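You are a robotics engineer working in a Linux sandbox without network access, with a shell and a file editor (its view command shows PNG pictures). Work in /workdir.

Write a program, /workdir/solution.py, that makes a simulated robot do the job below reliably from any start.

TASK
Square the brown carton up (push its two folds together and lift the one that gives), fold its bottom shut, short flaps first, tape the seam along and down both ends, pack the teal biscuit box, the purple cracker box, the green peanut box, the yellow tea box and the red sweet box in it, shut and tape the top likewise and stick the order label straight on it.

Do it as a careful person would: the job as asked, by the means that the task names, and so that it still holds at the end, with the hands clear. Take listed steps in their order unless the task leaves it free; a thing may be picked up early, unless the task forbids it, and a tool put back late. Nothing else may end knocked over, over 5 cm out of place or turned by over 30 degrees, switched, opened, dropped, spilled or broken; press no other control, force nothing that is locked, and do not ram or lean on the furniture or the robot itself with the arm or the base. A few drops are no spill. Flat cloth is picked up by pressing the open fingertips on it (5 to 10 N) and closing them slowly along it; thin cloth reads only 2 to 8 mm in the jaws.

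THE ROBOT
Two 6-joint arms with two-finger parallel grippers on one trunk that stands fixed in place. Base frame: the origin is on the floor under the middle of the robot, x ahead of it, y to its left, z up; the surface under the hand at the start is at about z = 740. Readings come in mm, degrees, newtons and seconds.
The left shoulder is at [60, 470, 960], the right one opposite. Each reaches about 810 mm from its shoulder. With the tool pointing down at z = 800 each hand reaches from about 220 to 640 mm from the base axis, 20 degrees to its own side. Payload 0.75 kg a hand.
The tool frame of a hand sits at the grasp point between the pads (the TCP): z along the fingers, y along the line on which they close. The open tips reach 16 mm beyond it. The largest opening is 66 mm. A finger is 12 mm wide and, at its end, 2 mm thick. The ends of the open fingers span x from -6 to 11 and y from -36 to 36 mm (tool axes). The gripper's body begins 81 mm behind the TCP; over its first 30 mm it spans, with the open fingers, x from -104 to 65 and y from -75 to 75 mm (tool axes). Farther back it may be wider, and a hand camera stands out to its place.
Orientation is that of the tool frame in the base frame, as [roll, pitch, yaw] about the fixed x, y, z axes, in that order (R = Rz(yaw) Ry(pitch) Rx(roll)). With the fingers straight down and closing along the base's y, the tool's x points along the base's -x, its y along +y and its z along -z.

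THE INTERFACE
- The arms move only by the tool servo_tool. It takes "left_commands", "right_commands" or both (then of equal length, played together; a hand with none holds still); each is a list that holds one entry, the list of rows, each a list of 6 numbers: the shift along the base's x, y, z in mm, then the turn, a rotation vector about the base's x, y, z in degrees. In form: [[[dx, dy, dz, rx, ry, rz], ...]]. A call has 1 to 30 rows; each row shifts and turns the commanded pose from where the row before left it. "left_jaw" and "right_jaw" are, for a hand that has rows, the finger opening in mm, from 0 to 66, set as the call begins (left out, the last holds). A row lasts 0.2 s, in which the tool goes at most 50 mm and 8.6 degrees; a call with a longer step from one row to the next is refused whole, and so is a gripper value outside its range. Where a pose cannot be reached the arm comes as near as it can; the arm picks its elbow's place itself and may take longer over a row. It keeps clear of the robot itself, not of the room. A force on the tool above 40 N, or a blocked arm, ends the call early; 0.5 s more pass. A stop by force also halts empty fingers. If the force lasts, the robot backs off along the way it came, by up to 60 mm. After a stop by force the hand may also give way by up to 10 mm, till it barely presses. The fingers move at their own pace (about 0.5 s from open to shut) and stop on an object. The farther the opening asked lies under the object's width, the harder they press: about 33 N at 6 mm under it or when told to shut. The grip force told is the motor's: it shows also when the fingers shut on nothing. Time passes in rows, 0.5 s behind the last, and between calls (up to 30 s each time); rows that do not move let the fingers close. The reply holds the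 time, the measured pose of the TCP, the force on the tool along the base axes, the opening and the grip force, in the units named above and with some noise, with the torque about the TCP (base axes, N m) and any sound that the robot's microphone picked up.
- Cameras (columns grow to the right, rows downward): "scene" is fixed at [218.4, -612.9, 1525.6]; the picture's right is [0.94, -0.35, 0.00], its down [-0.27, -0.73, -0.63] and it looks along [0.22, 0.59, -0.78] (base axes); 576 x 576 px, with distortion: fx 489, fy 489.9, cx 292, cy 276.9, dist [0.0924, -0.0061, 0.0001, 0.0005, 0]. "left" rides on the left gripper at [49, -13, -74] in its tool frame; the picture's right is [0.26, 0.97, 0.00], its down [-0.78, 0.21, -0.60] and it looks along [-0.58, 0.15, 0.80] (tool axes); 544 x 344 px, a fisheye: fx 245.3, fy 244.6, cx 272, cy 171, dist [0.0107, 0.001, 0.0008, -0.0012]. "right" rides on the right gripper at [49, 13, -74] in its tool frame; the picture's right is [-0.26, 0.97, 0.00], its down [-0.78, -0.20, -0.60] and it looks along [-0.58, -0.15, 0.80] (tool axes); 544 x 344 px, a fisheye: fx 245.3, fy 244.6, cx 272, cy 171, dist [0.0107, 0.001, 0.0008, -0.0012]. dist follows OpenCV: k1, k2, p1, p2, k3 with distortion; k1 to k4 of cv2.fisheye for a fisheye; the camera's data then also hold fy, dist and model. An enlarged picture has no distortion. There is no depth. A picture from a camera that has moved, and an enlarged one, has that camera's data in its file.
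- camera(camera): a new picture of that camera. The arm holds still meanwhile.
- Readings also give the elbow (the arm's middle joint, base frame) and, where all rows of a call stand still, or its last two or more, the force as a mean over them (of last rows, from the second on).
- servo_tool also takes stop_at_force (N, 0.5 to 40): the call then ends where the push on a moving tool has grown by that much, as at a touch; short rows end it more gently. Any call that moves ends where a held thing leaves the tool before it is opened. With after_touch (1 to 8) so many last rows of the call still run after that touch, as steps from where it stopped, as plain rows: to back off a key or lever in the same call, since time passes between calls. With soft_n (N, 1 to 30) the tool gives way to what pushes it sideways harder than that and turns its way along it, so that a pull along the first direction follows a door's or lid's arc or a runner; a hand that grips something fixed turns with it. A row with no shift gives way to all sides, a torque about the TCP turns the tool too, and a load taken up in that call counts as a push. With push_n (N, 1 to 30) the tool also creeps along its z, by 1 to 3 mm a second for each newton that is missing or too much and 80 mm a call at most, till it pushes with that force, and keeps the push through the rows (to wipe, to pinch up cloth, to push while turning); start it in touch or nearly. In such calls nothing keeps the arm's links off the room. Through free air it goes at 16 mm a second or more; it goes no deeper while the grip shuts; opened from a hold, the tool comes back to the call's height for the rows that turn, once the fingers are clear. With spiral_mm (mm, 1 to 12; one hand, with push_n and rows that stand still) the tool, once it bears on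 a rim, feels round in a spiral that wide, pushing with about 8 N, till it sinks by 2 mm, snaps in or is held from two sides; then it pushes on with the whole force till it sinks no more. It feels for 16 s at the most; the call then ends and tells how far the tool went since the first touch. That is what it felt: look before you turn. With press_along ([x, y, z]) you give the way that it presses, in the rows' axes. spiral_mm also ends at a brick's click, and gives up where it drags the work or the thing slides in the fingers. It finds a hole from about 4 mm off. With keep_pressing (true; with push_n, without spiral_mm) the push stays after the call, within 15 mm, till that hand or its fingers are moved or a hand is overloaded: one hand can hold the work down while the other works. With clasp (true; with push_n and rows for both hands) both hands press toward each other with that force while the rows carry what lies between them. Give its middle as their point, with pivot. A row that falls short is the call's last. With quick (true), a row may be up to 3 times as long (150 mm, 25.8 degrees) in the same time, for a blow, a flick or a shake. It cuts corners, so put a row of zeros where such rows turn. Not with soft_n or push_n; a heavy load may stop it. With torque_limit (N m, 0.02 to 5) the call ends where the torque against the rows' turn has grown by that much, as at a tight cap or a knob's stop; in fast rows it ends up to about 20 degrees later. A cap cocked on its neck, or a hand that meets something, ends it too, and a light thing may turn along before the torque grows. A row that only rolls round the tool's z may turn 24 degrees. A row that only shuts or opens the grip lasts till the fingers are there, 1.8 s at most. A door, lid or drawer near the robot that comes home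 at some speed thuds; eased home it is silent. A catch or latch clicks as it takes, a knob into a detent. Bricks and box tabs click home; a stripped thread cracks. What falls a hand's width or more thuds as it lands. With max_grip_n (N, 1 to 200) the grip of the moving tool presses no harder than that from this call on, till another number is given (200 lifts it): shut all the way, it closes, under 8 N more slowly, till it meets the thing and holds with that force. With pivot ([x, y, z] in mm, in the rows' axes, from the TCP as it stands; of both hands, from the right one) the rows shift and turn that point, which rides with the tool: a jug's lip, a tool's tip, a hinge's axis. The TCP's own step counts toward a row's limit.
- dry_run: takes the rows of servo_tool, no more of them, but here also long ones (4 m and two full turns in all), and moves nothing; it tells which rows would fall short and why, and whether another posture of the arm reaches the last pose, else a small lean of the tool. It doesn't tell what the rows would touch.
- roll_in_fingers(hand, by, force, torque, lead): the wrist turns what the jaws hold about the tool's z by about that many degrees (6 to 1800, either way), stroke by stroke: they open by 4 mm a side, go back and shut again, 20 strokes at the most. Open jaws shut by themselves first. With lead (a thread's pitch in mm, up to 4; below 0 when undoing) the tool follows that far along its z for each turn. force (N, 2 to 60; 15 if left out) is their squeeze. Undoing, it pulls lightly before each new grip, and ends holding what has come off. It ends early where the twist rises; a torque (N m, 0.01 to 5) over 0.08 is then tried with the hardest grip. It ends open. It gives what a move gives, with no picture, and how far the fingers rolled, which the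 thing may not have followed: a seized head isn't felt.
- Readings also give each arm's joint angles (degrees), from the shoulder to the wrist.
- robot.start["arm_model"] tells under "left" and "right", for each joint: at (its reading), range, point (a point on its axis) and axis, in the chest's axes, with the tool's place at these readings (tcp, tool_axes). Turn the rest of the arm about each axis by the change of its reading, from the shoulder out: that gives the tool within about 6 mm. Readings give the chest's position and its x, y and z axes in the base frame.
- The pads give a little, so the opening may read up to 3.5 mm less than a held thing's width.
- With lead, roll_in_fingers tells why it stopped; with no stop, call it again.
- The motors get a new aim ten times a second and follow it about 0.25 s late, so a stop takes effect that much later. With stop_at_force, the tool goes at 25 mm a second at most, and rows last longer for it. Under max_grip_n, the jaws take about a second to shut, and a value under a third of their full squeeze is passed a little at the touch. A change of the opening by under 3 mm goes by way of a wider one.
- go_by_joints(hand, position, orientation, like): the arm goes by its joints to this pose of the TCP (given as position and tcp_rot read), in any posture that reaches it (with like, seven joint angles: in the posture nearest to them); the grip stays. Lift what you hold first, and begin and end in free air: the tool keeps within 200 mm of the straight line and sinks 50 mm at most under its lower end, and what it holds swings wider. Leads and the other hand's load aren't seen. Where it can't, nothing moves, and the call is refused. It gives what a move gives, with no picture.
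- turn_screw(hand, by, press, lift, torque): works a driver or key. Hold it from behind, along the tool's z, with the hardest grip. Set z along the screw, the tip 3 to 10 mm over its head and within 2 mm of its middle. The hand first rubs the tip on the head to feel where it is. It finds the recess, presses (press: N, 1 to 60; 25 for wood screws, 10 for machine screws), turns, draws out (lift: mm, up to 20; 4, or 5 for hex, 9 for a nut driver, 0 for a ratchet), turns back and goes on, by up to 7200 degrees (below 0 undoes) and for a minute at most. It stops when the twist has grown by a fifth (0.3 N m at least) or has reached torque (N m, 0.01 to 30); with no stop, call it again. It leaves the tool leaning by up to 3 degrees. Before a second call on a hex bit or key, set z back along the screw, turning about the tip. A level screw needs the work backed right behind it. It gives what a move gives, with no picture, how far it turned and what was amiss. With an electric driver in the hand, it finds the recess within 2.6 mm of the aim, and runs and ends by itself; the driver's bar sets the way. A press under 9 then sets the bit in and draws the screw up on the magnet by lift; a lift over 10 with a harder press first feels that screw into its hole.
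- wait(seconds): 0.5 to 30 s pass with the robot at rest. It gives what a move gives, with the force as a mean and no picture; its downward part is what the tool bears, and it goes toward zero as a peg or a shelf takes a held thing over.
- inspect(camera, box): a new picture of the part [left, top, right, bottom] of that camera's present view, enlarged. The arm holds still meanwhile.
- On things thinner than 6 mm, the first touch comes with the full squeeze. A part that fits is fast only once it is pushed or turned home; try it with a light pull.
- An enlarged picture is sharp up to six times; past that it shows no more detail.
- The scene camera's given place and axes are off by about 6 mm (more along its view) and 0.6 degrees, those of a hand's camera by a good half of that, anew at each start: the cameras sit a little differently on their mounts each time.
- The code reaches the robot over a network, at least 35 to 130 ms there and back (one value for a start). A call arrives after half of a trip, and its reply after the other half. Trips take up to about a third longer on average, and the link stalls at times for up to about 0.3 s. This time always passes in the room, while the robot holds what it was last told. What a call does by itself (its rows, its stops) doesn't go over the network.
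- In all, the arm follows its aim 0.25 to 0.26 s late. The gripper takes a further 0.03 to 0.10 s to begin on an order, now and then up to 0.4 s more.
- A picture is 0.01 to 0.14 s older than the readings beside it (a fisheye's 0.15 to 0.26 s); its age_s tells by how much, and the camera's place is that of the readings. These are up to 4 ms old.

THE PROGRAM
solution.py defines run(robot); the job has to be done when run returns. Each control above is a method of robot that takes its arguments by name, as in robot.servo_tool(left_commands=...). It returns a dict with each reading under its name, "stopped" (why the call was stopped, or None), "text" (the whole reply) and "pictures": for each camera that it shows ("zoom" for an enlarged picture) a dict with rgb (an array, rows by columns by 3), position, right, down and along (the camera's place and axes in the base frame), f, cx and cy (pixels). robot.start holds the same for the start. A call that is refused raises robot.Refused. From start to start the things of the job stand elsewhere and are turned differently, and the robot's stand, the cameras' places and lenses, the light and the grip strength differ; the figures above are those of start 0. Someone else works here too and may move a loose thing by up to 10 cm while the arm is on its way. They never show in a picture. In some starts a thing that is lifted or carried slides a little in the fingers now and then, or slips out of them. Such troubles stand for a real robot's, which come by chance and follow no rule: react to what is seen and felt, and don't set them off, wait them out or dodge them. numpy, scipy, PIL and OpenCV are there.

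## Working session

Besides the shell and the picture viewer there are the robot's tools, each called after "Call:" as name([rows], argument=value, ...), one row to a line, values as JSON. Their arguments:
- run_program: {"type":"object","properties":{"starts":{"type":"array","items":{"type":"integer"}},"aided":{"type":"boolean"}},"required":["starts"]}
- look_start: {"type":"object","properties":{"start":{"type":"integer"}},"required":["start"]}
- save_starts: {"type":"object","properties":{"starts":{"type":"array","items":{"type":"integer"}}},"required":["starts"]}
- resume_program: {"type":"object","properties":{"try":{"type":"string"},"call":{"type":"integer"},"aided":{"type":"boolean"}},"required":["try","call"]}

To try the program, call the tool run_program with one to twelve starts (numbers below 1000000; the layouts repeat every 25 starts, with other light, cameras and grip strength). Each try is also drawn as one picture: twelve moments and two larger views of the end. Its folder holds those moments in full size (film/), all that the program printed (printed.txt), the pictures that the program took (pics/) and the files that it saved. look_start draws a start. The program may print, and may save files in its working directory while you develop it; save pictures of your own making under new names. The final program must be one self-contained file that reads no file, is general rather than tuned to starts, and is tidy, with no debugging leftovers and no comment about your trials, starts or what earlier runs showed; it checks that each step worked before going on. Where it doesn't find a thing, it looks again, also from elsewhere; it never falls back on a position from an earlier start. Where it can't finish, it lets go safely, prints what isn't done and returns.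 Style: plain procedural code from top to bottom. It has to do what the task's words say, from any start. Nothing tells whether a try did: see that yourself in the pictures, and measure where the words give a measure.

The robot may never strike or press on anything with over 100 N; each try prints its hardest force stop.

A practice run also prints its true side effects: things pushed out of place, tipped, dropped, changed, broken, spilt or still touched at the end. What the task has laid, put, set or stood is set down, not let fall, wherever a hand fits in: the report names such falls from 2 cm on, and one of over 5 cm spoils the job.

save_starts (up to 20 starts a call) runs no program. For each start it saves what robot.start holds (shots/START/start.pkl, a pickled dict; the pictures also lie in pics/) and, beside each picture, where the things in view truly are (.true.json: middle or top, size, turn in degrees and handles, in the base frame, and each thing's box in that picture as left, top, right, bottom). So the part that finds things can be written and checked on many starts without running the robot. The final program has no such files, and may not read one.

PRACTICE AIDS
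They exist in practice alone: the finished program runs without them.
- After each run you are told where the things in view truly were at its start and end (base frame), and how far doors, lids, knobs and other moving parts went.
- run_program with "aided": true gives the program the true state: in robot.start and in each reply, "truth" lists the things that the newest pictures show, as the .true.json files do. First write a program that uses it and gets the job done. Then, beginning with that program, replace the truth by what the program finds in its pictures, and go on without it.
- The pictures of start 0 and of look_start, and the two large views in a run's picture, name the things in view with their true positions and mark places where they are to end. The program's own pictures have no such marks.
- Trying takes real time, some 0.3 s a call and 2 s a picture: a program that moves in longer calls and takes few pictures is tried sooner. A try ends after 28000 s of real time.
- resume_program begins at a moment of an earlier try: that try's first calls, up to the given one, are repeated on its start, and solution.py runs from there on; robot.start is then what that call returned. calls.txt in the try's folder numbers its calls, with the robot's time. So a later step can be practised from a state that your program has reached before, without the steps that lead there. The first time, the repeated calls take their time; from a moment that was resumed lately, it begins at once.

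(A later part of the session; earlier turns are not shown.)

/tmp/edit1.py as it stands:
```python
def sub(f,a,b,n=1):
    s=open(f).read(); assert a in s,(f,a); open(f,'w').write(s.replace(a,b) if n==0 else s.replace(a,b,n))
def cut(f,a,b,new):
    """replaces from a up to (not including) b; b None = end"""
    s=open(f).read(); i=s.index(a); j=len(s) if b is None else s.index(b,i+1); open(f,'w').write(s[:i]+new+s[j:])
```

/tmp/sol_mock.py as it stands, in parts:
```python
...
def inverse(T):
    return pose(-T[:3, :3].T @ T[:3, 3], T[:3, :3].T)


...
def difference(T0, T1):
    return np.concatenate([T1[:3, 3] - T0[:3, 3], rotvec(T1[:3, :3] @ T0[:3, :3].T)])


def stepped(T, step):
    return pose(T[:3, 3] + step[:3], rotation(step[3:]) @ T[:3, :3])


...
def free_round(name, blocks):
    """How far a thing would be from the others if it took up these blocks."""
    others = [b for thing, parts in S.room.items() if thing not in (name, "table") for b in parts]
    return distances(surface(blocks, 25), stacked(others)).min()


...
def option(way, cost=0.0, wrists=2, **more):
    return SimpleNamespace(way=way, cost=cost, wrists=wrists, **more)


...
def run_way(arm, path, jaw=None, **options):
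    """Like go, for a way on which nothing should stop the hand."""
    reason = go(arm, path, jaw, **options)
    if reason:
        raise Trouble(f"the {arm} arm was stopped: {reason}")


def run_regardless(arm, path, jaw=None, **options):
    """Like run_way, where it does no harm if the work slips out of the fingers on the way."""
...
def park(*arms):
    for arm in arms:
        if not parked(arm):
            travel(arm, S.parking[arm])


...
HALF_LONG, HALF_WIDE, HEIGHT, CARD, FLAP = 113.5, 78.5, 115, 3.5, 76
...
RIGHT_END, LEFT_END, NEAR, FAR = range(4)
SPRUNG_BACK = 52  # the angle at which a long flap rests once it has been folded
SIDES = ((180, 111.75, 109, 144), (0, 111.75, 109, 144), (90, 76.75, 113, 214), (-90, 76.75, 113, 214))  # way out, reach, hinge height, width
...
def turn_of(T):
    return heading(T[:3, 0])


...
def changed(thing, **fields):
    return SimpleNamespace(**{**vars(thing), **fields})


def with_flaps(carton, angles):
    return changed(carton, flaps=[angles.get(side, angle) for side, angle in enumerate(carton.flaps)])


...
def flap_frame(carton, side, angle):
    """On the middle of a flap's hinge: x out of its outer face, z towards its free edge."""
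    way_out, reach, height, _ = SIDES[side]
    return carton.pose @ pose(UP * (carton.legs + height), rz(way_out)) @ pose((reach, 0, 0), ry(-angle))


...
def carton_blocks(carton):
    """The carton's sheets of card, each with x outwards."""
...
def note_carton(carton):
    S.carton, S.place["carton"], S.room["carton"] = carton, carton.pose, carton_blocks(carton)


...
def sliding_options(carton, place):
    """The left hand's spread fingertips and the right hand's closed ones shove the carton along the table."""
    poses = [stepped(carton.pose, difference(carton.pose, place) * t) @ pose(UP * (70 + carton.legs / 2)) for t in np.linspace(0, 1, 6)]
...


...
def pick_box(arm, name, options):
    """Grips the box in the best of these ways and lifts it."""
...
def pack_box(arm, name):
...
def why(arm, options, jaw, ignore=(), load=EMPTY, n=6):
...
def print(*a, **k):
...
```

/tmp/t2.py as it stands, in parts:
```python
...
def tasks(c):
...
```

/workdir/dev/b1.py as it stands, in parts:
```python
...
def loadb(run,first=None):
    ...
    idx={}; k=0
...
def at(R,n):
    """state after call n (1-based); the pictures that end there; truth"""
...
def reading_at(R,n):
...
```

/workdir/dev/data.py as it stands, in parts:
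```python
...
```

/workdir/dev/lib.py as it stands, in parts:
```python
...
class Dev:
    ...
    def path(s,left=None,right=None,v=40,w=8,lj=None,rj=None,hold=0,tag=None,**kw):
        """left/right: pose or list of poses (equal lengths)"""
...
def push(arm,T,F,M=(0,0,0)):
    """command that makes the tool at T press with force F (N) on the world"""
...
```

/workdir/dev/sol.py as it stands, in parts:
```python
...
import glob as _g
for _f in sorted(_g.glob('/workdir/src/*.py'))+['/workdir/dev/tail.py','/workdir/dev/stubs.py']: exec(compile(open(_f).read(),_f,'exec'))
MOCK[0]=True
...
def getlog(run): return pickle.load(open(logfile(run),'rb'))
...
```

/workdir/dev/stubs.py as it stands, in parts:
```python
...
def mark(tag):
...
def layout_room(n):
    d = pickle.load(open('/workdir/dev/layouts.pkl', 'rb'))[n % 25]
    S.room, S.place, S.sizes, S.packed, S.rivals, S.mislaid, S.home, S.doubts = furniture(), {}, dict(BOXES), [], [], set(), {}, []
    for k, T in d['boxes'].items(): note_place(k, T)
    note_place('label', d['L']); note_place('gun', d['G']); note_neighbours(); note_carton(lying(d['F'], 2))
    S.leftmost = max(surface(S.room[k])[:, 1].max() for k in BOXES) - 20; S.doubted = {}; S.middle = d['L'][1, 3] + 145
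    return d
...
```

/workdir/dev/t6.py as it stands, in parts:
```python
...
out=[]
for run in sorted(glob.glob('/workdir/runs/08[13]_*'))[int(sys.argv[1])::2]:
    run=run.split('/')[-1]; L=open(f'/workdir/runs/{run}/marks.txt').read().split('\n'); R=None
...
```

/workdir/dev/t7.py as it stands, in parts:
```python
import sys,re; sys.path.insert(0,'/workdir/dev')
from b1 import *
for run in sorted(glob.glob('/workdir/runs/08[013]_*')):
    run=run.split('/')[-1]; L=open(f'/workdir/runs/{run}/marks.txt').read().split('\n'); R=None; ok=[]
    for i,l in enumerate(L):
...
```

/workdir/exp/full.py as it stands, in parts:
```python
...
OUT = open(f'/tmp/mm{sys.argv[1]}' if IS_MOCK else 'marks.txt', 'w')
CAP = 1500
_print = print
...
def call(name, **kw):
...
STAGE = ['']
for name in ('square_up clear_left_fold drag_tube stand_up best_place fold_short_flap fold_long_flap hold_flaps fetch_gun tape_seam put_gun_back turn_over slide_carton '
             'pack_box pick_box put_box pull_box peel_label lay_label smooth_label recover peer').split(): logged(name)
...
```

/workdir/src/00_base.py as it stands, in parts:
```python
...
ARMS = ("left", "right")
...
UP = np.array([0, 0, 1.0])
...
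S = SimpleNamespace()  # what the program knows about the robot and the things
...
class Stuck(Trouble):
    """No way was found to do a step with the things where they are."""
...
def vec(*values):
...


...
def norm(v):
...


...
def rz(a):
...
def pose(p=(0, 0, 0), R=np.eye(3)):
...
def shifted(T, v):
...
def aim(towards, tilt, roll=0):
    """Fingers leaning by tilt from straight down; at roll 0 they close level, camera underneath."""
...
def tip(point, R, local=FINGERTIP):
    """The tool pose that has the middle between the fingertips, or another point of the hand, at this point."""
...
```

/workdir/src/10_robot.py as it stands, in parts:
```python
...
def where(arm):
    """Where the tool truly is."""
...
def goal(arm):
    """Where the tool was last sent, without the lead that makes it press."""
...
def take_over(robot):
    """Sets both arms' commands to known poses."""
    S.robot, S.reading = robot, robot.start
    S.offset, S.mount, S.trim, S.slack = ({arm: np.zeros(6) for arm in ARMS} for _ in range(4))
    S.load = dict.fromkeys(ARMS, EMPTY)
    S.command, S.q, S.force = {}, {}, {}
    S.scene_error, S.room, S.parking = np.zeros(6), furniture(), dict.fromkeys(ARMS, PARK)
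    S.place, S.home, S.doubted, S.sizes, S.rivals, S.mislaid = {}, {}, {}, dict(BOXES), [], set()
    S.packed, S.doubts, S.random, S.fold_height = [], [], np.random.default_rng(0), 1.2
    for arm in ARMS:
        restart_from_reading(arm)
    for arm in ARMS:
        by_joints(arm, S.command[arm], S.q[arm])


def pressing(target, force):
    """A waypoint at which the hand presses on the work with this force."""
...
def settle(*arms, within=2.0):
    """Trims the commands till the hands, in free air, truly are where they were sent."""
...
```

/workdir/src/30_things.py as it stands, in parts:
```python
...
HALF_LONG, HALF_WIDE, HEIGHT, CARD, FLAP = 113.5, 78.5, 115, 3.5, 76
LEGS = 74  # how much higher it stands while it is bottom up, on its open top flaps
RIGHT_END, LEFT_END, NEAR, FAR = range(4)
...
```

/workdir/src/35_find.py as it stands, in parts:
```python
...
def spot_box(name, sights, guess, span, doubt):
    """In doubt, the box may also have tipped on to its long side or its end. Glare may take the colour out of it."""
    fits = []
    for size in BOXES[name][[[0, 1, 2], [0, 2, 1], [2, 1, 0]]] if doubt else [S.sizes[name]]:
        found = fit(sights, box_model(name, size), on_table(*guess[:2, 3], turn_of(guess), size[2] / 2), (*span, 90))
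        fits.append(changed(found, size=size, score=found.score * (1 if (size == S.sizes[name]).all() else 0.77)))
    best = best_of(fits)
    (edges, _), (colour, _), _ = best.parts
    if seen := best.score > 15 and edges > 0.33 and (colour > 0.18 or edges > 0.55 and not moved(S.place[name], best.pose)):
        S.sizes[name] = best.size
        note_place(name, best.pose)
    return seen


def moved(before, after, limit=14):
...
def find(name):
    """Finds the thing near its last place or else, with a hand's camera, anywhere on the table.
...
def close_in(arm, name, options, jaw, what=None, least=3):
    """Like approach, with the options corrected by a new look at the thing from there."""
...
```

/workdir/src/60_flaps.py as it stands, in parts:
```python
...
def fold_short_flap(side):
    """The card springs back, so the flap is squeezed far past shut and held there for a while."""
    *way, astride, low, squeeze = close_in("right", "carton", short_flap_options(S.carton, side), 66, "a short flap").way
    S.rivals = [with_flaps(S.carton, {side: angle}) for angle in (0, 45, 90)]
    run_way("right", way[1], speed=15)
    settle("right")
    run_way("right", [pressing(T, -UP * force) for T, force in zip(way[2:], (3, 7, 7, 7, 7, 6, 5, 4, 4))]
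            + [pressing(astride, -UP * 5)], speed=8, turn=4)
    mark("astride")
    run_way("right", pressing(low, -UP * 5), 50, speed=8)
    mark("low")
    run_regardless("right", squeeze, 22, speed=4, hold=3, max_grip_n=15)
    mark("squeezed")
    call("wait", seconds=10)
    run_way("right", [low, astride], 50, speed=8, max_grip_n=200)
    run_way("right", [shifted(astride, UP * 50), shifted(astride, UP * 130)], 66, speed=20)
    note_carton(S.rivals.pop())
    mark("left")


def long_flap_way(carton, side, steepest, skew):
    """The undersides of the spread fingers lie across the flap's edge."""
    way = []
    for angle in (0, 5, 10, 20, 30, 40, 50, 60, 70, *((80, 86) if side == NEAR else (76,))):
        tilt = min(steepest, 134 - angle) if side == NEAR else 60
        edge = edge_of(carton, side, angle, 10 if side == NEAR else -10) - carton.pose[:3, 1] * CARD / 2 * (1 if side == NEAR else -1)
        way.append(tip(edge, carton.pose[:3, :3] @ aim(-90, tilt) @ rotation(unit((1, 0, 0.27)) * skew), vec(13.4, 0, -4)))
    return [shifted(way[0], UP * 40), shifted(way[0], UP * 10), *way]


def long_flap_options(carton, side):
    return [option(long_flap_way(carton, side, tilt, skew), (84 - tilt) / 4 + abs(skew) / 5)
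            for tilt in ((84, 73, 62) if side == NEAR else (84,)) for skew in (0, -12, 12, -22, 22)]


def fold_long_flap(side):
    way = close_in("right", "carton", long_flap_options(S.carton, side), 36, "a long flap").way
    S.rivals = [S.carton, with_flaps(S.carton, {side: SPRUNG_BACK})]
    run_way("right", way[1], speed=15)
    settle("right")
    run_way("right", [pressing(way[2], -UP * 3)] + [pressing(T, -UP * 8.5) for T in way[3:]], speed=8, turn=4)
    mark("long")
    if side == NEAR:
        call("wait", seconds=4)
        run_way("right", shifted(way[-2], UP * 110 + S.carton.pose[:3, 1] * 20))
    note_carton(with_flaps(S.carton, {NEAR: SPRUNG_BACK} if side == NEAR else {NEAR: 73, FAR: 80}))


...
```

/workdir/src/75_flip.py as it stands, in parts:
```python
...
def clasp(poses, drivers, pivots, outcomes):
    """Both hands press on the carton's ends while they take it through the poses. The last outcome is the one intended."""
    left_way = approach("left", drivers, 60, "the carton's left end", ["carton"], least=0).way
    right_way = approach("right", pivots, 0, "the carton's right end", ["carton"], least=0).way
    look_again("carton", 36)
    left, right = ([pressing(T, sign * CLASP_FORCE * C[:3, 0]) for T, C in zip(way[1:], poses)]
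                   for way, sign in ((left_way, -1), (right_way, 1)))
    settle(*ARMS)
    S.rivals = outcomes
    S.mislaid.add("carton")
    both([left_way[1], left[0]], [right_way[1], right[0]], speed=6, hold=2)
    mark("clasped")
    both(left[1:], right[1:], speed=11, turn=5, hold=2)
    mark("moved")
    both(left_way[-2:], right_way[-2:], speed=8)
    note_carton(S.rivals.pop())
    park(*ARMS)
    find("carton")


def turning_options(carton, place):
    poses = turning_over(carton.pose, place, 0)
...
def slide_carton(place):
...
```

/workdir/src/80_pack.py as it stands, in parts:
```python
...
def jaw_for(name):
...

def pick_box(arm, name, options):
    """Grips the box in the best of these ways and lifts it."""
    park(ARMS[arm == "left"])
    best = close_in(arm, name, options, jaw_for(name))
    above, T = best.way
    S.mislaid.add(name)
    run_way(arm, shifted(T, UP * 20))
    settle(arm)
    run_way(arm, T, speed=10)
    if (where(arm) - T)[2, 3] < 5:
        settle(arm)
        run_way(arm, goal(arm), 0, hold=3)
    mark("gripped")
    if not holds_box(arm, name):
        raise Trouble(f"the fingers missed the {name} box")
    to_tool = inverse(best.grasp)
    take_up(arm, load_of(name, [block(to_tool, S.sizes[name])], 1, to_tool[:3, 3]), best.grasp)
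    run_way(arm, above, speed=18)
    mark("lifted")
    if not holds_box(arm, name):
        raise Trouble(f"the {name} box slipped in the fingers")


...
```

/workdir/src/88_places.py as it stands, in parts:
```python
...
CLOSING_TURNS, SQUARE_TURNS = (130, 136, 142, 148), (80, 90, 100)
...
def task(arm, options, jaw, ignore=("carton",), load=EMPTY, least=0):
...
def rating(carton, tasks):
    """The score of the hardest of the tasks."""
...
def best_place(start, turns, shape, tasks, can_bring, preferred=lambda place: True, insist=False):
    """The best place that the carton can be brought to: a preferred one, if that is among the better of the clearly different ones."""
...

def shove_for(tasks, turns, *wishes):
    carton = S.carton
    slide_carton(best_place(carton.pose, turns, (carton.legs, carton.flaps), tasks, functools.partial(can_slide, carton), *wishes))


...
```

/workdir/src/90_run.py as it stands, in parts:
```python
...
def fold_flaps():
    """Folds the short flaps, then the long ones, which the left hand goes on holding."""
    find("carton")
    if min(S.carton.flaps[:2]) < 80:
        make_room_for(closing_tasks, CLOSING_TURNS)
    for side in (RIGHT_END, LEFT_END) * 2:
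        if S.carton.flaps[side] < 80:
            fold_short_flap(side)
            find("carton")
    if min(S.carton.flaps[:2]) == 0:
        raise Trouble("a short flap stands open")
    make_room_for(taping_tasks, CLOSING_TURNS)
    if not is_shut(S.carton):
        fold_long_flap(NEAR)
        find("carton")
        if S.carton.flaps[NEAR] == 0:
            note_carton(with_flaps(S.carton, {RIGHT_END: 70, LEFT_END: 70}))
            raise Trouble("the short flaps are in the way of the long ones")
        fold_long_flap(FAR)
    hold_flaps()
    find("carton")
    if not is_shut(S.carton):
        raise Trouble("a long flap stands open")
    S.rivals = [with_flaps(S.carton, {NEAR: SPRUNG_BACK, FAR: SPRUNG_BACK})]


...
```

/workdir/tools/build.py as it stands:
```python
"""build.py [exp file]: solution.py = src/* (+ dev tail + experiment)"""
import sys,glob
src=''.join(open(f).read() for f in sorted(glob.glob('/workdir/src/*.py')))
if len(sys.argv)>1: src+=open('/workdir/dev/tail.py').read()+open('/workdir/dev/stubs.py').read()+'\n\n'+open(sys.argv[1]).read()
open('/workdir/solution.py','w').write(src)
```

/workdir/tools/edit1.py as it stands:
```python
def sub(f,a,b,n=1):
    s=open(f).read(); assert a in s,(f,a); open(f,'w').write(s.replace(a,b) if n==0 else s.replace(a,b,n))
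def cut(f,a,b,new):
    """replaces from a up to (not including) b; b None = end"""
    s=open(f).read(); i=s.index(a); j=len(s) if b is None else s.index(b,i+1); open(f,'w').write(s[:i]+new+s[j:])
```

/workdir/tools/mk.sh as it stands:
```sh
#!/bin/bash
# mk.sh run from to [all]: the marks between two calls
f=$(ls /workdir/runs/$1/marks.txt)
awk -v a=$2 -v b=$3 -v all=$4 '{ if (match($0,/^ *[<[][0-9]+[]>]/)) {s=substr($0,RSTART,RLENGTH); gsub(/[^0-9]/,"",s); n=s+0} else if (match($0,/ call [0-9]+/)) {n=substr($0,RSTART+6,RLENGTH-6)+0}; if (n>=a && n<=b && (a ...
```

```bash
cd /workdir && cat > dev/t8.py <<'E'
import sys,re; sys.path.insert(0,'/workdir/dev')
from b1 import *
for run in sorted(glob.glob('/workdir/runs/08[13]_*')):
    run=run.split('/')[-1]; st,log=getlog(run); L=open(f'/workdir/runs/{run}/marks.txt').read()
    m=re.search(r'== pack_box.* call (\d+)|== pick_box.* call (\d+)',L); end=int(m.group(1) or m.group(2)) if m else len(log)
    stages=[(int(b),a) for a,b in re.findall(r'== (\w+) .*? call (\d+)',L)]
    out=[]
    for n,e in enumerate(log[:end]):
        t={x['name']:x['now'] for x in e[2].get('truth') or [] if 'top flap' in x['name']}
        if t and max(abs(v) for v in t.values())>9: out.append(f"{n+1}{[s for k,s in stages if k<=n][-1][:6]}:"+','.join(f"{k.replace('brown carton ','').replace(' top flap','')[:5]}{v:.0f}" for k,v in t.items() if abs(v)>5))
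    print(run[-3:],out[:7])
E
timeout 280 python3 dev/t8.py | cut -c1-250
```

```text
129 []
130 []
132 []
137 []
138 ['219tape_s:back10', '220tape_s:back10', '221tape_s:back10', '222tape_s:back10', '223tape_s:back10', '224tape_s:back10', '225tape_s:back10']
139 []
141 ['206tape_s:back9', '207tape_s:back9', '208tape_s:back10', '209tape_s:back10', '210tape_s:back10']
142 ['192tape_s:back10', '193tape_s:back10', '194tape_s:back10', '195tape_s:back10', '196tape_s:back10', '197tape_s:back10', '198tape_s:back10']
145 []
146 []
147 []
149 []
155 ['196tape_s:back10', '197tape_s:back10', '198tape_s:back10', '199tape_s:back10', '200tape_s:back10', '201tape_s:back10', '202tape_s:back10']
161 []
163 []
164 ['239tape_s:back13', '240tape_s:back14', '241tape_s:back14', '242tape_s:back14', '243tape_s:back15', '244tape_s:back15', '245tape_s:back15']
165 []
166 ['265tape_s:back9', '266tape_s:back9', '267tape_s:back9', '268tape_s:back9', '269tape_s:back9', '270tape_s:back9', '271tape_s:back9']
167 ['195tape_s:back12', '196tape_s:back12', '197tape_s:back12', '198tape_s:back12', '199tape_s:back12', '200tape_s:back12', '201tape_s:back12']
168 []
170 ['213tape_s:back12', '214tape_s:back12', '215tape_s:back12', '216tape_s:back12', '217tape_s:back12', '218tape_s:back12', '219tape_s:back12']
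171 []
172 []
174 []
```

```bash
cd /workdir && cat > dev/t9.py <<'E'
import sys,re; sys.path.insert(0,'/workdir/dev')
from b1 import *
for run in sorted(glob.glob('/workdir/runs/08[13]_*')):
    run=run.split('/')[-1]; st,log=getlog(run); L=open(f'/workdir/runs/{run}/marks.txt').read()
    m=re.search(r'== pack_box.* call (\d+)|== pick_box.* call (\d+)',L); end=int(m.group(1) or m.group(2)) if m else len(log)
    A=[{x['name']:x['now'] for x in e[2].get('truth') or [] if 'top flap' in x['name']} for e in log[:end]]
    mx={}
    for n,t in enumerate(A):
        for k,v in t.items():
            if abs(v)>abs(mx.get(k,(0,))[0]): mx[k]=(v,n+1)
    print(run[-3:],{k.replace('brown carton ','')[:5]:v for k,v in mx.items() if abs(v[0])>4},'last',[round(v) for v in [a for a in A if a][-1].values()])
    if run[-3:]=='164': print([(n+1,round(v)) for n,t in enumerate(A) for k,v in t.items() if 'back' in k and 205<n<297])
E
timeout 280 python3 dev/t9.py | cut -c1-1500; tools/mk.sh 083_start164 205 270 all | cut -c1-170 | grep -v "area\|tape "; cat src/70_tape.py
```

```text
129 {'back ': (5.2, 221), 'front': (6.4, 162)} last [0, 1, 0]
130 {} last [0]
132 {} last [0]
137 {'back ': (6.5, 237)} last [1, 0, 0]
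138 {'front': (6.9, 172), 'back ': (11.6, 232)} last [1, 0, 0, 0]
139 {'back ': (6.6, 228)} last [0, 0, 1]
141 {'back ': (9.8, 210), 'front': (7.5, 153)} last [1]
142 {'right': (-6.9, 58), 'back ': (11.3, 203)} last [1, 0, 0, 0]
145 {'back ': (4.7, 247)} last [0, 0, 0]
146 {'back ': (5.5, 211), 'front': (5.4, 218)} last [0, 0, 0]
147 {'front': (6.5, 175)} last [1, 0, 0]
149 {} last [0, 0]
155 {'front': (7.5, 150), 'back ': (11.5, 207)} last [0, 0, 0]
161 {} last [1, 0, 0, 0]
163 {'front': (5.9, 167), 'back ': (5.7, 225)} last [1, 0, 0, 1]
164 {'back ': (18.5, 249)} last [0, 0, 7]
[(237, 5), (238, 7), (239, 13), (240, 14), (241, 14), (242, 14), (243, 15), (244, 15), (245, 15), (246, 16), (247, 17), (248, 18), (249, 18), (250, 18), (251, 18), (252, 9), (267, 9), (268, 9), (269, 9), (279, 9), (280, 9), (292, 7), (293, 7), (294, 7), (295, 7), (296, 7), (297, 7)]
165 {'right': (-7.0, 60), 'back ': (6.0, 205)} last [1, 0, 1, 0]
166 {'back ': (9.6, 278)} last [0, 0, 0]
167 {'front': (7.4, 150), 'back ': (12.7, 205)} last [0, 0, 1]
168 {'front': (7.1, 155), 'back ': (8.2, 210)} last [1, 0, 0]
170 {'back ': (14.5, 224)} last [0, 1, 0]
171 {'back ': (4.3, 170)} last [0]
172 {'front': (5.8, 156)} last [1, 0, 0]
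174 {} last [1]
[205] gun lifted |L [ 83  17 195] e[2 3 6] r1 F[-1  1 29] w62 |R [-209  162  142] e[-3 -2  3] r1 F[ -2  -1 -11] w22
  <210> held gun 110 [array([0.6, 1. ]), array([1. , 0.9])] [-44.6 -17.7  -9.7] beta 50
== tape_seam [] call 210 t 374 cpu 54
  <214> carton sl ok [58, 56, 57] 0.42/0.6 0.95/0.3 [ 395. -138.] h145 legs 74 [90, 90, 90, 90] moved 1,2,-0 err 11,6,-1.2 TRUE h146 legs 74 [95, 94, 90, 90] 0.7s
  <219> held gun 125 [array([0.6, 1.5]), array([0.6, 1.5])] [-49.4 -18.3  -7.4] beta 50
[219] gun ready |L [ 83  20 195] e[2 3 6] r1 F[-1  0 30] w62 |R [-212  -18  335] e[ 0 -1  5] r1 F[-11 -12  -2] w22
[224] touch |L [ 83  20 195] e[2 4 6] r1 F[ 0  0 29] w62 |R [-165  -22  310] e[17 -6 -3] r2 F[-14 -10  -3] w24 >>heard: rip
[225] first end |L [ 83  20 195] e[2 4 6] r2 F[ 1 -1 31] w62 |R [-161  -25  359] e[21 -9  6] r3 F[  3  12 -10] w24 >>heard: rip
  <231> held gun 123 [array([0.7, 1.5]), array([0.6, 1.5])] [-51.4 -18.3 -12.3] beta 51
[234] landed |L [ 83  20 195] e[2 4 6] r1 F[ 1  0 30] w62 |R [-136  -21  378] e[-3  0 -2] r0 F[-7 -9 11] w22 >>heard: rip
[235] first half |L [ 83  20 195] e[2 4 6] r1 F[ 1 -1 29] w62 |R [-85 -19 378] e[-3  1 -2] r1 F[ -7 -10   7] w22 >>heard: rip
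[238] steady |L [ 56 -62 196] e[-4  0  7] r1 F[ 0  0 30] w0 |R [-83 -19 378] e[-1  1 -2] r1 F[-2 -6  4] w22
[239] second half |L [ 56 -63 195] e[-4 -1  6] r1 F[ 2 -1 30] w0 |R [ 62 -19 376] e[-4  1 -4] r1 F[-1 -2 -1] w22 >>heard: rip, rip, rip
  <244> held gun 104 [array([0.6, 1. ]), array([1. , 0.9])] [-51.9 -18.6 -10.5] beta 49
[247] touch |L [ 56 -64 193] e[-4 -2  4] r1 F[ 2 -2 28] w0 |R [238 -24 305] e[-23  -5   1] r3 F[ 15 -11  -5] w25 >>heard: rip
[248] last end |L [ 56 -65 193] e[-4 -3  4] r1 F[ 2 -1 28] w0 |R [236 -24 272] e[-25  -5   3] r3 F[6 1 0] w25 >>heard: rip
[249] cut |L [ 55 -65 193] e[-5 -3  4] r1 F[ 2 -1 28] w0 |R [177 -21 319] e[-17  -2   3] r2 F[ 10 -11  -5] w25 >>heard: snap
[251] away |L [ 55 -65 193] e[-5 -3  4] r1 F[ 2 -1 29] w0 |R [  5 -18 444] e[-3  1  5] r1 F[  2   9 -11] w23
== put_gun_back [] call 252 t 450 cpu 56
  <263> carton sr ok [143, 142, 143, 141] 0.51/0.9 0.93/0.5 [ 396. -136.] h146 legs 74 [90, 90, 90, 90] moved 2,2,1 err 10,3,0.0 TRUE h146 legs 74 [97, 94, 90, 90] 0.9s
== peer [] call 266 t 476 cpu 57
== peer [] call 270 t 488 cpu 58


# ---------------------------------------------------------------- taping

HANDLE = vec(-37.3, -17.7, -16.4)
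GUN_HELD = pose((-51, -17.7, -8.8), ry(-51.6) @ aim(0, 0, 180))  # lifted, it swings till its handle rests on the hand


def gun_load(held):
    """The gun as a load, given the tool's pose in the gun's frame."""
    to_tool = inverse(held)
    return load_of("gun", placed(to_tool, GUN), 5.5, apply(to_tool, (20, 0, 0)), apply(to_tool, ROLLER), seat=-1)


SEATED_GUN = gun_load(GUN_HELD)


def gun_options(G, heights=(110, 45, 0)):
    """The fingers astride the front of the handle; a little askew where the wrist needs that."""
    options = []
    for pitch, lean, turn in itertools.product((33, 22), (0, -6, 6, -11, 11), (0, -5, 5)):
        grasp = tip(HANDLE, rz(turn) @ rx(lean) @ ry(-pitch) @ aim(0, 0, 180), vec(0, 0, 16))
        options.append(laden([shifted(G @ grasp, UP * up) for up in heights], (33 - pitch) / 5 + abs(lean) / 2 + abs(turn) / 2, grasp=grasp))
    return options


def put_gun_back():
    home = S.home["gun"]
    above = approach("right", gun_options(home, (115, 75)), 22, "the gun's place", least=-3)
    T = home @ above.grasp
    run_way("right", above.way[1])
    settle("right", within=4)
    run_way("right", shifted(T, UP * 45), speed=15)
    S.load["right"] = EMPTY
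    note_place("gun", S.home.pop("gun"))
    run_regardless("right", [pressing(shifted(T, UP * 25), UP * 3), pressing(shifted(T, UP * 2), UP)], speed=6, hold=2)
    run_way("right", goal("right"), 50, hold=2)
    run_way("right", shifted(T, UP * 60), speed=15)


def gun_at(carton, held, u, above, lean):
    """The tool pose that has the roller's axis over the seam, this far above the top, with the gun leaning along it."""
    R = carton.pose[:3, :3] @ ry(-lean) @ np.column_stack([(0, 0, -1), (-1, 0, 0), (0, 1, 0)])
    roller = apply(carton.pose, (u, 0, carton.legs + HEIGHT + above))
    T = tip(roller, R, ROLLER) @ held
    for _ in range(0 if held is GUN_HELD else 14):  # where it sits otherwise than planned, the gun may have to be a little askew
        wrist = apply(T, (0, 0, -HAND))
        if norm(wrist - SHOULDER["right"]) > UPPER_ARM + FOREARM - 13:
            T = about(roller, rotation(unit(np.cross(wrist - roller, SHOULDER["right"] - wrist)) / 2)) @ T
    return T


def holds_gun():
    return 16 < opening("right") < 30


def fetch_gun():
    """Gripped lightly, the gun swings to its seat as it is lifted."""
    T = close_in("right", "gun", gun_options(S.place["gun"]), 50).way[-1]
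    S.mislaid.add("gun")
    run_way("right", shifted(T, UP * 40), speed=20)
    settle("right")
    run_way("right", T, speed=12)
    run_way("right", T, 0, hold=6, max_grip_n=18)
    mark("gun gripped")
    if not holds_gun():
        raise Trouble("the fingers missed the gun's handle")
    S.home.setdefault("gun", S.place["gun"])
    take_up("right", SEATED_GUN, GUN_HELD)
    run_way("right", shifted(T, UP * 125), speed=12)
    run_way("right", goal("right"), 0, hold=2, max_grip_n=200)
    mark("gun lifted")
    measure_gun()


def measure_gun():
    """Finds how the gun sits in the hand."""
    guess = where("right") @ inverse(S.held)
    sights = sights_of(views_of(apply(guess, ROLL), 420), "gun")
    found = fit(sights, gun_model(), guess, (14, 14, 21), 7, pose(S.held[:3, 3], rx(90)))
    if not holds_gun() or found.parts[0][0] < 0.35:
        raise Trouble("the gun does not sit properly in the hand")
    S.held = inverse(found.pose) @ where("right")
    S.load["right"] = gun_load(S.held)


def taping_way(carton, held):
    """Up the right end, along the seam and down the left end, hopping over the edges: the stages of the gun's way."""
    wall = HALF_LONG + ROLLER_RADIUS
    stages = dict(start=[(-wall - 30, -25, 8), (-wall - 14, -47, 8)], first_end=[(-wall, -47, 8), (-wall, -7, 8)],
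                  hop_up=[(-wall - 4, -3, 8), (-wall - 3, 27, 3), (-101, 27, 0)], first_half=[(-101, 12, 0), (-50, 12, 0)],
                  second_half=[(0, 12, 0), (98, 12, 0)],
                  hop_down=[(98, 22, 0), *((108, 22, lean) for lean in (-10, -22, -34, -46, -58)), (wall + 7, 16, -58), (wall + 7, -7, -58)],
                  last_end=[(wall, -7, -58), (wall, -42, -58)], cut=[(wall, -42, lean) for lean in (-49, -40, -32)],
                  away=[(wall + 40, -40, -32), (wall + 30, 50, -25), (40, 70, 0)])
    return SimpleNamespace(**{name: [gun_at(carton, held, *place) for place in places] for name, places in stages.items()})


def taping_options(carton, held=GUN_HELD):
    """Better the less the arm has to stretch."""
    way = [T for stage in vars(taping_way(carton, held)).values() for T in stage]
    return [laden(way, max(0, max(norm(apply(T, (0, 0, -HAND)) - SHOULDER["right"]) for T in way) - 568) / 1.5)]


def steadying_options(carton):
    """The left hand's closed fingertips on the far edge of the top, clear of the gun."""
    return [option([on_top(carton, 60, -62, above, towards, tilt) for above in (45, 6, 0)], abs(towards - 130) / 3 + (tilt - 58) / 2)
            for towards in (120, 130, 140) for tilt in (58, 66)]


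def tape_seam():
    def roll(stage, force, speed):
        run_way("right", [pressing(T, force) for T in stage], speed=speed, turn=5, hold=1)

    def measured_way():
        measure_gun()
        return taping_way(S.carton, S.held)

    approach("right", taping_options(S.carton, S.held), opening("right"), "the seam", ["carton", "left"], least=-5)
    look_again("carton", 24)
    way, u = measured_way(), S.carton.pose[:3, 0]
    mark("gun ready")
    run_way("right", way.start, speed=20)
    settle("right")
    run_way("right", way.first_end[0], speed=4)
    roll(way.first_end[:1], u * 9, 4)
    mark("touch")
    roll(way.first_end[1:], u * 9, 5)
    mark("first end")
    run_way("right", way.hop_up, speed=6)
    way = measured_way()
    run_way("right", shifted(way.hop_up[-1], -UP * 5), speed=6)
    settle("right")
    roll(way.first_half[:1], -UP * 8, 4)
    mark("landed")
    roll(way.first_half[1:], -UP * 8, 8)
    mark("first half")
    if norm(apply(where("right") - goal("right"), S.load["right"].contact)) > 18:
        raise Trouble("the roller did not get on to the carton's top")
    run_way("left", [goal("left"), shifted(goal("left"), UP * 30)], speed=15)
    steady = approach("left", steadying_options(S.carton), 0, "the carton's top", ["carton", "right"]).way
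    run_way("left", [steady[1], pressing(steady[2], -UP * 18)], speed=10)
    mark("steady")
    roll(way.second_half, -UP * 8, 8)
    mark("second half")
    run_way("right", way.hop_down, speed=6)
    way = measured_way()
    run_way("right", way.hop_down[-1], speed=6)
    settle("right")
    roll(way.last_end[:1], -u * 10, 4)
    mark("touch")
    roll(way.last_end[1:], -u * 10, 5)
    mark("last end")
    roll(way.cut, -u * 8, 5)
    mark("cut")
    run_way("right", way.away[0], speed=8)
    run_way("right", way.away[1:], speed=20)
    mark("away")
    run_way("left", steady[::-1], speed=20)


def bare_places():
    """Where along the seam and down the ends the pictures show no tape."""
    views, top, bare = views_near("carton"), S.carton.pose @ pose(UP * (S.carton.legs + HEIGHT)), []
    places = {"middle of the seam": (top, -45, 45)}
    for side, T in (("left", top), ("right", top @ pose(R=rz(180)))):
        places |= {f"{side} part of the seam": (T, 60, 100), f"{side} end": (T @ pose((HALF_LONG, 0, 0), ry(90)), 14, 34)}
    for what, (face, start, end) in places.items():
        def contrasts():
            return [contrast for view in views if (contrast := tape_shows(view, face, start, end)) is not None]

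        if max(contrasts(), default=0) < TAPE_CONTRAST:
            views += peer(apply(face, (start, 0, 0)), face[:3, 2])
        if max(contrasts(), default=1) < TAPE_CONTRAST:
            bare.append(what)
    return bare
```

```bash
cd /workdir && cp -r src old/src_1105 && python3 - <<'E'
exec(open('/workdir/tools/edit1.py').read())
f='src/80_pack.py'
cut(f,'def pick_box(','    mark("gripped")','''def straddle(arm, T):
    """Lowers the open fingers astride a box. If one of them lands on it, the twist on the wrist tells which way to move over."""
    for _ in range(4):
        run_way(arm, shifted(T, UP * 20))
        settle(arm)
        before = vec(*S.reading[arm + "_moment"])
        run_way(arm, T, speed=10)
        if (where(arm) - T)[2, 3] < 9:
            settle(arm)
        if (where(arm) - T)[2, 3] < 5:
            return True
        twist = (S.reading[arm + "_moment"] - before) @ T[:3, 0]
        run_way(arm, shifted(T, UP * 20))
        T = shifted(T, T[:3, 1] * (-6 if twist > 0 else 6))
    return False


def pick_box(arm, name, options):
    """Grips the box in the best of these ways and lifts it."""
    park(ARMS[arm == "left"])
    best = close_in(arm, name, options, jaw_for(name))
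    above, T = best.way
    S.mislaid.add(name)
    if straddle(arm, T):
        run_way(arm, goal(arm), 0, hold=3)
''')
sub(f,'    run_way(arm, above, speed=18)\n','    run_way(arm, shifted(above, (goal(arm) - T)[:3, 3]), speed=18)\n')
f='src/35_find.py'
sub(f,'''    (edges, _), (colour, _), _ = best.parts
    if seen := best.score > 15 and edges > 0.33 and (colour > 0.18 or edges > 0.55 and not moved(S.place[name], best.pose)):''','''    (edges, _), (colour, in_view), _ = best.parts
    coloured = colour > 0.18 or edges > 0.55 and not moved(S.place[name], best.pose)
    if seen := best.score > 15 and edges > 0.33 and coloured and in_view > 0.22 * doubt:''')
f='src/60_flaps.py'
sub(f,'''    """The card springs back, so the flap is squeezed far past shut and held there for a while."""
''','''    """The card springs back, so the flap is squeezed far past shut and held there for a while."""
    if S.blocked:
        bend_out(NEAR if S.blocked % 2 else FAR)
''')
sub(f,'''    run_way("right", way[1], speed=15)
    settle("right")
    run_way("right", [pressing(T, -UP * force)''','''    S.blocked += 1
    run_way("right", way[1], speed=15)
    settle("right")
    run_way("right", [pressing(T, -UP * force)''')
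sub(f,'''    note_carton(S.rivals.pop())
    mark("left")
''','''    note_carton(S.rivals.pop())
    mark("left")
    find("carton")
    if S.carton.flaps[side]:
        S.blocked = 0
''')
sub(f,'''def long_flap_way(carton, side, steepest, skew):''','''def long_flap_way(carton, side, angles, steepest, skew):''')
sub(f,'''    for angle in (0, 5, 10, 20, 30, 40, 50, 60, 70, *((80, 86) if side == NEAR else (76,))):
''','''    for angle in angles:
''')
cut(f,'def long_flap_options(','    if side == NEAR:\n        call("wait"','''def long_flap_options(carton, side, angles=None):
    angles = angles or (0, 5, 10, 20, 30, 40, 50, 60, 70, *((80, 86) if side == NEAR else (76,)))
    return [option(long_flap_way(carton, side, angles, tilt, skew), (84 - tilt) / 4 + abs(skew) / 5)
            for tilt in ((84, 73, 62) if side == NEAR else (84,)) for skew in (0, -12, 12, -22, 22)]


def swing_long_flap(way):
    run_way("right", way[1], speed=15)
    settle("right")
    run_way("right", [pressing(way[2], -UP * 3)] + [pressing(T, -UP * 8.5) for T in way[3:]], speed=8, turn=4)
    mark("long")


def bend_out(side):
    """A long flap that leans inwards is in the way of the short ones."""
    way = close_in("right", "carton", long_flap_options(S.carton, side, (4, 4, -2, -9, -17)), 36, "a long flap").way
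    swing_long_flap(way)
    run_way("right", [way[-1], shifted(way[-1], UP * 50)], speed=15)


def fold_long_flap(side):
    way = close_in("right", "carton", long_flap_options(S.carton, side), 36, "a long flap").way
    S.rivals = [S.carton, with_flaps(S.carton, {side: SPRUNG_BACK})]
    swing_long_flap(way)
''')
sub('src/90_run.py','''            fold_short_flap(side)
            find("carton")
''','''            fold_short_flap(side)
''')
sub('src/10_robot.py','S.packed, S.doubts, S.random, S.fold_height = [], [], np.random.default_rng(0), 1.2','S.packed, S.doubts, S.random, S.fold_height, S.blocked = [], [], np.random.default_rng(0), 1.2, 0')
sub('src/70_tape.py','pressing(steady[2], -UP * 18)','pressing(steady[2], -UP * 15)')
f='src/75_flip.py'
open(f,'a').write('''

def pushing_options(carton, side, distance):
    """One hand's spread fingertips push the middle of a wall this far ahead of them."""
    way_out, reach, *_ = SIDES[side]
    wall = carton.pose @ pose(UP * (50 + carton.legs * 0.7), rz(way_out))
    stops = ((20, 10), (CARD / 2, 0), (-distance, 0), (20 - distance, 10))
    return [option([wall @ tip(vec(reach + out, 0, up), aim(180, tilt)) for out, up in stops], abs(tilt - 50) / 5) for tilt in (35, 42, 50, 62)]


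def push_carton(arm, options, place):
    park(*ARMS)
    _, *way = close_in(arm, "carton", options, 60, least=0).way
    S.mislaid.add("carton")
    run_way(arm, way, speed=8)
    note_carton(changed(S.carton, pose=place))
    park(arm)
    find("carton")
''')
f='src/88_places.py'
cut(f,'def shove_for(',None,'''def push_towards(target):
    """Where the two hands cannot clasp the carton, one of them pushes it nearer to this place."""
    def gap(place):
        return norm((place - target)[:3, 3])

    carton = S.carton
    pushes = [(shifted(carton.pose, -distance * flap_frame(carton, side, 0)[:3, 0]), side, distance)
              for side in range(4) for distance in (30, 60, 90)]
    for (place, side, distance), arm in itertools.product(sorted(pushes, key=lambda push: gap(push[0])), ARMS):
        options = pushing_options(carton, side, distance)
        if (gap(place) < gap(carton.pose) - 15 and free_round("carton", carton_blocks(changed(carton, pose=place))) > 5
                and task(arm, options, 60, least=3) > 0):
            return push_carton(arm, options, place)
    raise Stuck("the carton cannot be moved to a better place")


def shove_for(tasks, turns, *wishes):
    carton = S.carton
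    search = carton.pose, turns, (carton.legs, carton.flaps), tasks
    try:
        place = best_place(*search, functools.partial(can_slide, carton), *wishes)
    except Stuck:
        return push_towards(best_place(*search, lambda place: True, *wishes))
    return slide_carton(place)


def make_room_for(tasks, turns):
    """Shoves the carton to a better place, unless the tasks can be done where it stands."""
    for _ in range(3):
        if rating(S.carton, tasks) >= 4:
            return
        shove_for(tasks, turns)
''')
sub('exp/full.py',"put_gun_back turn_over slide_carton '","put_gun_back turn_over slide_carton push_carton bend_out '")
sub('exp/full.py','CAP = 1500','CAP = 1750')
sub('dev/stubs.py',"S.doubted = {};","S.doubted = {}; S.blocked = 0;")
E
grep -n "def aim" -A8 src/00_base.py; grep -n "def tip" -A5 src/00_base.py; cat src/85_label.py; cat tools/mockall.sh tools/mres.sh
```

```text
134:def aim(towards, tilt, roll=0):
135-    """Fingers leaning by tilt from straight down; at roll 0 they close level, camera underneath."""
136-    return rz(towards) @ ry(-tilt) @ np.diag([-1.0, 1, -1]) @ rz(roll)
137-
138-
139-def tip(point, R, local=FINGERTIP):
140-    """The tool pose that has the middle between the fingertips, or another point of the hand, at this point."""
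141-    return pose(point - R @ local, R)
142-
139:def tip(point, R, local=FINGERTIP):
140-    """The tool pose that has the middle between the fingertips, or another point of the hand, at this point."""
141-    return pose(point - R @ local, R)
142-
143-
144-# ---------------------------------------------------------------- kinematics


# ---------------------------------------------------------------- labelling

PINCH, LABEL_PITCH, LABEL_ASIDE = 13, 26, 34
FREE_LENGTH = LABEL[0] - PINCH


def pinch(T, along, above, roll):
    """The fingers close one above the other, pointing along the x of this frame."""
    return T @ tip(vec(along, 0, above), aim(0, 90 - LABEL_PITCH, roll))


def peeling_options(L):
    places = ((-45, 2), (0, 2), (-2, 18), (-18, 65), (-30, 110))
    return [option([pinch(L, PINCH - LABEL[0] / 2 + along, above, roll) for along, above in places], roll=roll) for roll in (90, -90)]


def label_place(carton):
    return carton.pose @ pose((0, LABEL_ASIDE, HEIGHT))


def laying_options(carton, roll):
    """The label's hanging end touches first; the fingers then swing down round that end."""
    arc = [(LABEL[0] / 2 - math.sqrt((FREE_LENGTH - 1.5) ** 2 - min(above, 64) ** 2), above) for above in (110, 72, 64, 48, 32, 20, 12)]
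    return [option([pinch(label_place(carton), *place, roll) for place in arc + [(-70, 14), (-90, 60)]])]


def dab(carton, along, above, tilt):
    return label_place(carton) @ tip(vec(along, 0, above), aim(180, tilt))


def dabbing_options(carton):
    places = ((0, 70), (0, 0), (48, 0), (-48, 0))
    return [option([dab(carton, *place, tilt) for place in places], abs(tilt - 42) / 4, tilt=tilt) for tilt in (34, 42, 50, 58)]


def peel_label():
    best = close_in("right", "label", peeling_options(S.place["label"]), 24)
    before, at, *away = best.way
    run_way("right", before)
    settle("right")
    run_way("right", at, speed=10)
    settle("right")
    run_way("right", at, 0, hold=3)
    mark("pinched")
    run_way("right", away, speed=8)
    mark("peeled")
    if spot("label", views_near("label"), (14, 14)):
        raise Trouble("the label stayed on its feeder")
    hanging = block(inverse(at) @ shifted(S.place["label"], vec(0, 0, -30)), (100, 76, 64))
    S.load["right"], S.pinch_roll = load_of("label", [hanging], 0, np.zeros(3)), best.roll


def press_label(tilt, *spots):
    for along in spots:
        run_way("left", [dab(S.carton, along, 11, tilt), pressing(dab(S.carton, along, 0, tilt), -UP * 10)], speed=10, hold=2)
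        if along != spots[-1]:
            run_way("left", dab(S.carton, along, 11, tilt), speed=15)


def lay_label():
    """The left hand holds the label down while the right one lets go of it."""
    _, ready, *arc, out, away = close_in("right", "carton", laying_options(S.carton, S.pinch_roll), 0, least=-5).way
    run_way("right", ready)
    settle("right")
    mark("ready")
    S.load["right"] = EMPTY
    run_regardless("right", arc, speed=5, hold=2)
    mark("laid")
    press_label(approach("left", dabbing_options(S.carton), 44, "the label", ["carton", "right"]).tilt, 0)
    mark("held")
    run_way("right", shifted(arc[-1], UP * 4), 8, hold=2)
    run_way("right", out, speed=5)
    mark("out")
    run_way("right", away)
    park("right")
    run_way("left", [goal("left"), shifted(goal("left"), UP * 70)], speed=20)


def smooth_label():
    tilt = approach("left", dabbing_options(S.carton), 44, "the label", ["carton"]).tilt
    press_label(tilt, -17, -34, -50, 17, 34, 50)
    run_way("left", dab(S.carton, 50, 70, tilt))
    mark("dabbed")


def label_is_straight():
    def shows(views):
        found = fit(sights_of(views, "carton"), label_model(False), label_place(S.carton), (28, 28, 20), 7)
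        return found.parts[1][0] > 0.4 and abs(wrap(turn_of(found.pose) - turn_of(S.carton.pose))) < 6

    return shows(views_near("carton")) or shows(peer(label_place(S.carton)[:3, 3], UP))
#!/bin/bash
# mockall.sh n n n : mock runs in the background on a copy of solution.py
cp /workdir/solution.py /tmp/sol_mock.py; rm -f /tmp/mk*
echo "$@" | tr ' ' '\n' | SOL=/tmp/sol_mock.py OMP_NUM_THREADS=1 OPENBLAS_NUM_THREADS=1 nice -n 19 xargs -P 2 -I{} sh -c 'timeout 400 python3 /workdir/tools/mock2.py {} > /tmp/mk{} 2>&1'
for n in "$@"; do echo "-- $n: $(grep -v '^!!' /tmp/mk$n | grep -v 'mock ok' | cut -c1-150 | tail -4 | tr '\n' '|') $(grep -E '^== (slide|drag|clear_left|put_box)|pulled' /tmp/mm$n | awk '{print $2=="pulled"?"pull":$2}' | sort | uniq -c | tr -s ' \n' ' ')"; done
```

```bash
cd /workdir && python3 - <<'E'
exec(open('/workdir/tools/edit1.py').read())
sub('src/88_places.py','''    for _ in range(3):
        if rating(S.carton, tasks) >= 4:
''','''    for enough in (4, -20, -20):
        if rating(S.carton, tasks) >= enough:
''')
sub('src/75_flip.py','for tilt in (35, 42, 50, 62)]','for tilt in (42, 50, 62)]')
E
python3 tools/build.py exp/full.py; cat > dev/t3.py <<'E'
import sys,time; sys.path.insert(0,'/workdir/dev')
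from b1 import *
import sol
R=loadb('083_start174')
V=at(R,110); S.reading=reading_at(R,110); c=S.carton
G=shove_for.__globals__
def fake(arm,options,place):
    print('push',arm,place[:2,3],task(arm,options,60,least=3)); note_carton(changed(S.carton,pose=place))
def fake2(place): print('slide',place[:2,3],turn_of(place)); note_carton(changed(S.carton,pose=place))
G['push_carton']=fake; G['slide_carton']=fake2
t=time.time(); make_room_for(closing_tasks,CLOSING_TURNS); print(rating(S.carton,closing_tasks),time.time()-t)
for side in (NEAR,FAR): print(task('right',long_flap_options(S.carton,side,(4,4,-2,-9,-17)),36))
R=loadb('083_start164'); V=at(R,562); S.reading=reading_at(R,562)
for side in (NEAR,FAR): print(task('right',long_flap_options(S.carton,side,(4,4,-2,-9,-17)),36))
E
timeout 300 python3 dev/t3.py & (tools/mockall.sh 1 ; tools/mres.sh 1); wait
```

```text
-- 1: end 870.4 cpu 38 in smooth_label|  1 pull 3 put_box 1 slide_carton 
Traceback (most recent call last):
  File "/workdir/src/88_places.py", line 178, in shove_for
    place = best_place(*search, functools.partial(can_slide, carton), *wishes)
  File "/workdir/src/88_places.py", line 98, in best_place
    raise Stuck("there is no good place for the carton")
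sol.Stuck: there is no good place for the carton

During handling of the above exception, another exception occurred:

Traceback (most recent call last):
  File "/workdir/dev/t3.py", line 11, in <module>
    t=time.time(); make_room_for(closing_tasks,CLOSING_TURNS); print(rating(S.carton,closing_tasks),time.time()-t)
                   ~~~~~~~~~~~~~^^^^^^^^^^^^^^^^^^^^^^^^^^^^^
  File "/workdir/src/88_places.py", line 189, in make_room_for
    shove_for(tasks, turns)
    ~~~~~~~~~^^^^^^^^^^^^^^
  File "/workdir/src/88_places.py", line 180, in shove_for
    return push_towards(best_place(*search, lambda place: True, *wishes))
  File "/workdir/src/88_places.py", line 171, in push_towards
    raise Stuck("the carton cannot be moved to a better place")
sol.Stuck: the carton cannot be moved to a better place
```

```bash
cd /workdir && cat > dev/t3b.py <<'E'
import sys,time; sys.path.insert(0,'/workdir/dev')
from b1 import *
R=loadb('083_start174')
V=at(R,110); S.reading=reading_at(R,110); c=S.carton
for side in (FAR,LEFT_END,RIGHT_END):
  for arm in ARMS:
    o=pushing_options(c,side,60); print(side,arm,task(arm,o,60,least=3)); why(arm,o,60,['carton'],n=3)
print(task("left", sliding_options(c, c.pose)[1], 60, least=3))
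E
timeout 300 python3 dev/t3b.py
```

```text
3 left -inf
    0: no path; reachable nnyy
    1: no path; reachable nnyy
    2: no path; reachable nnyn
3 right -inf
    0: no path; reachable nnnn
    1: no path; reachable nnnn
    2: no path; reachable nnnn
1 left 28.04348902833103
    0: ease 24 q [ 57  19  98 -71  17  65]..[ 61  30 116 -51  18  90] 
    1: ease 24 q [  58   19  104 -110   17  110]..[ 63  30 121 -95  22 129] 
    2: ease 40 q [ 59  23 110  44 -37 -30]..[ 65  32 127  46 -30 -24] 
1 right -inf
    0: no path; reachable nnnn
    1: no path; reachable nnnn
    2: no path; reachable nnnn
0 left -inf
    0: no path; reachable nnnn
    1: no path; reachable nnnn
    2: no path; reachable nnnn
0 right -inf
    0: no path; reachable nnnn
    1: no path; reachable nnnn
    2: no path; reachable nnnn
28.000803809125046
```

```bash
cd /workdir && python3 - <<'E'
exec(open('/workdir/tools/edit1.py').read())
cut('src/75_flip.py','def pushing_options(',None,'''def towing_options(carton, place):
    """One hand reaches down an open flap, pinches the wall under it and drags the carton along the table."""
    step, options = difference(carton.pose, place), []
    poses = [stepped(carton.pose, step * t) for t in np.linspace(0, 1, 5)]
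    if free_round("carton", [b for C in poses[1:] for b in carton_blocks(changed(carton, pose=C))]) > 0:
        for side, tilt, roll in itertools.product(np.flatnonzero(np.equal(carton.flaps, 0)), (0, -15, 15), (0, 180)):
            hinge = flap_frame(carton, side, 0)
            way = [C @ inverse(carton.pose) @ hinge @ tip(-UP * 10, aim(90, tilt, roll)) for C in poses]
            cost = abs(tilt) / 5 + abs(hinge[:3, 1] @ step[:3]) / 10
            options.append(option([shifted(way[0], UP * 105), *way, shifted(way[-1], UP * 105)], cost))
    return options


def tow_carton(arm, place):
    park(*ARMS)
    _, grasp, *way, away = close_in(arm, "carton", towing_options(S.carton, place), 44).way
    S.mislaid.add("carton")
    run_way(arm, grasp, speed=15)
    run_way(arm, grasp, 0, hold=3)
    run_regardless(arm, way, speed=8, turn=3)
    note_carton(changed(S.carton, pose=place))
    run_way(arm, goal(arm), 30, hold=2)
    run_way(arm, away, speed=20)
    park(arm)
    find("carton")
''')
cut('src/88_places.py','def push_towards(','def make_room_for(','''def shove_for(tasks, turns, *wishes):
    """Both hands slide the carton to a place for the tasks. If they cannot both get at it, one tows it there."""
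    def tower(place):
        return next((arm for arm in ARMS if task(arm, towing_options(carton, place), 44, least=3) > 0), None)

    carton = S.carton
    search = carton.pose, turns, (carton.legs, carton.flaps), tasks
    try:
        place = best_place(*search, functools.partial(can_slide, carton), *wishes)
    except Stuck:
        place = best_place(*search, lambda place: moved(carton.pose, place) and tower(place), *wishes)
        tow_carton(tower(place), place)
    else:
        slide_carton(place)


''')
sub('exp/full.py','push_carton','tow_carton')
sub('dev/t3.py',"def fake(arm,options,place):\n    print('push',arm,place[:2,3],task(arm,options,60,least=3))","def fake(arm,place):\n    print('tow',arm,place[:2,3],turn_of(place),task(arm,towing_options(S.carton,place),44,least=3))")
sub('dev/t3.py','push_carton','tow_carton')
E
python3 tools/build.py exp/full.py; timeout 300 python3 dev/t3.py
```

```text
tow left [395. -90.] 148.0 15.527973382743033
19.707310497882148 20.85381245613098
29.00360239113096
28.80119818867363
29.210858044758417
27.315629779716502
```

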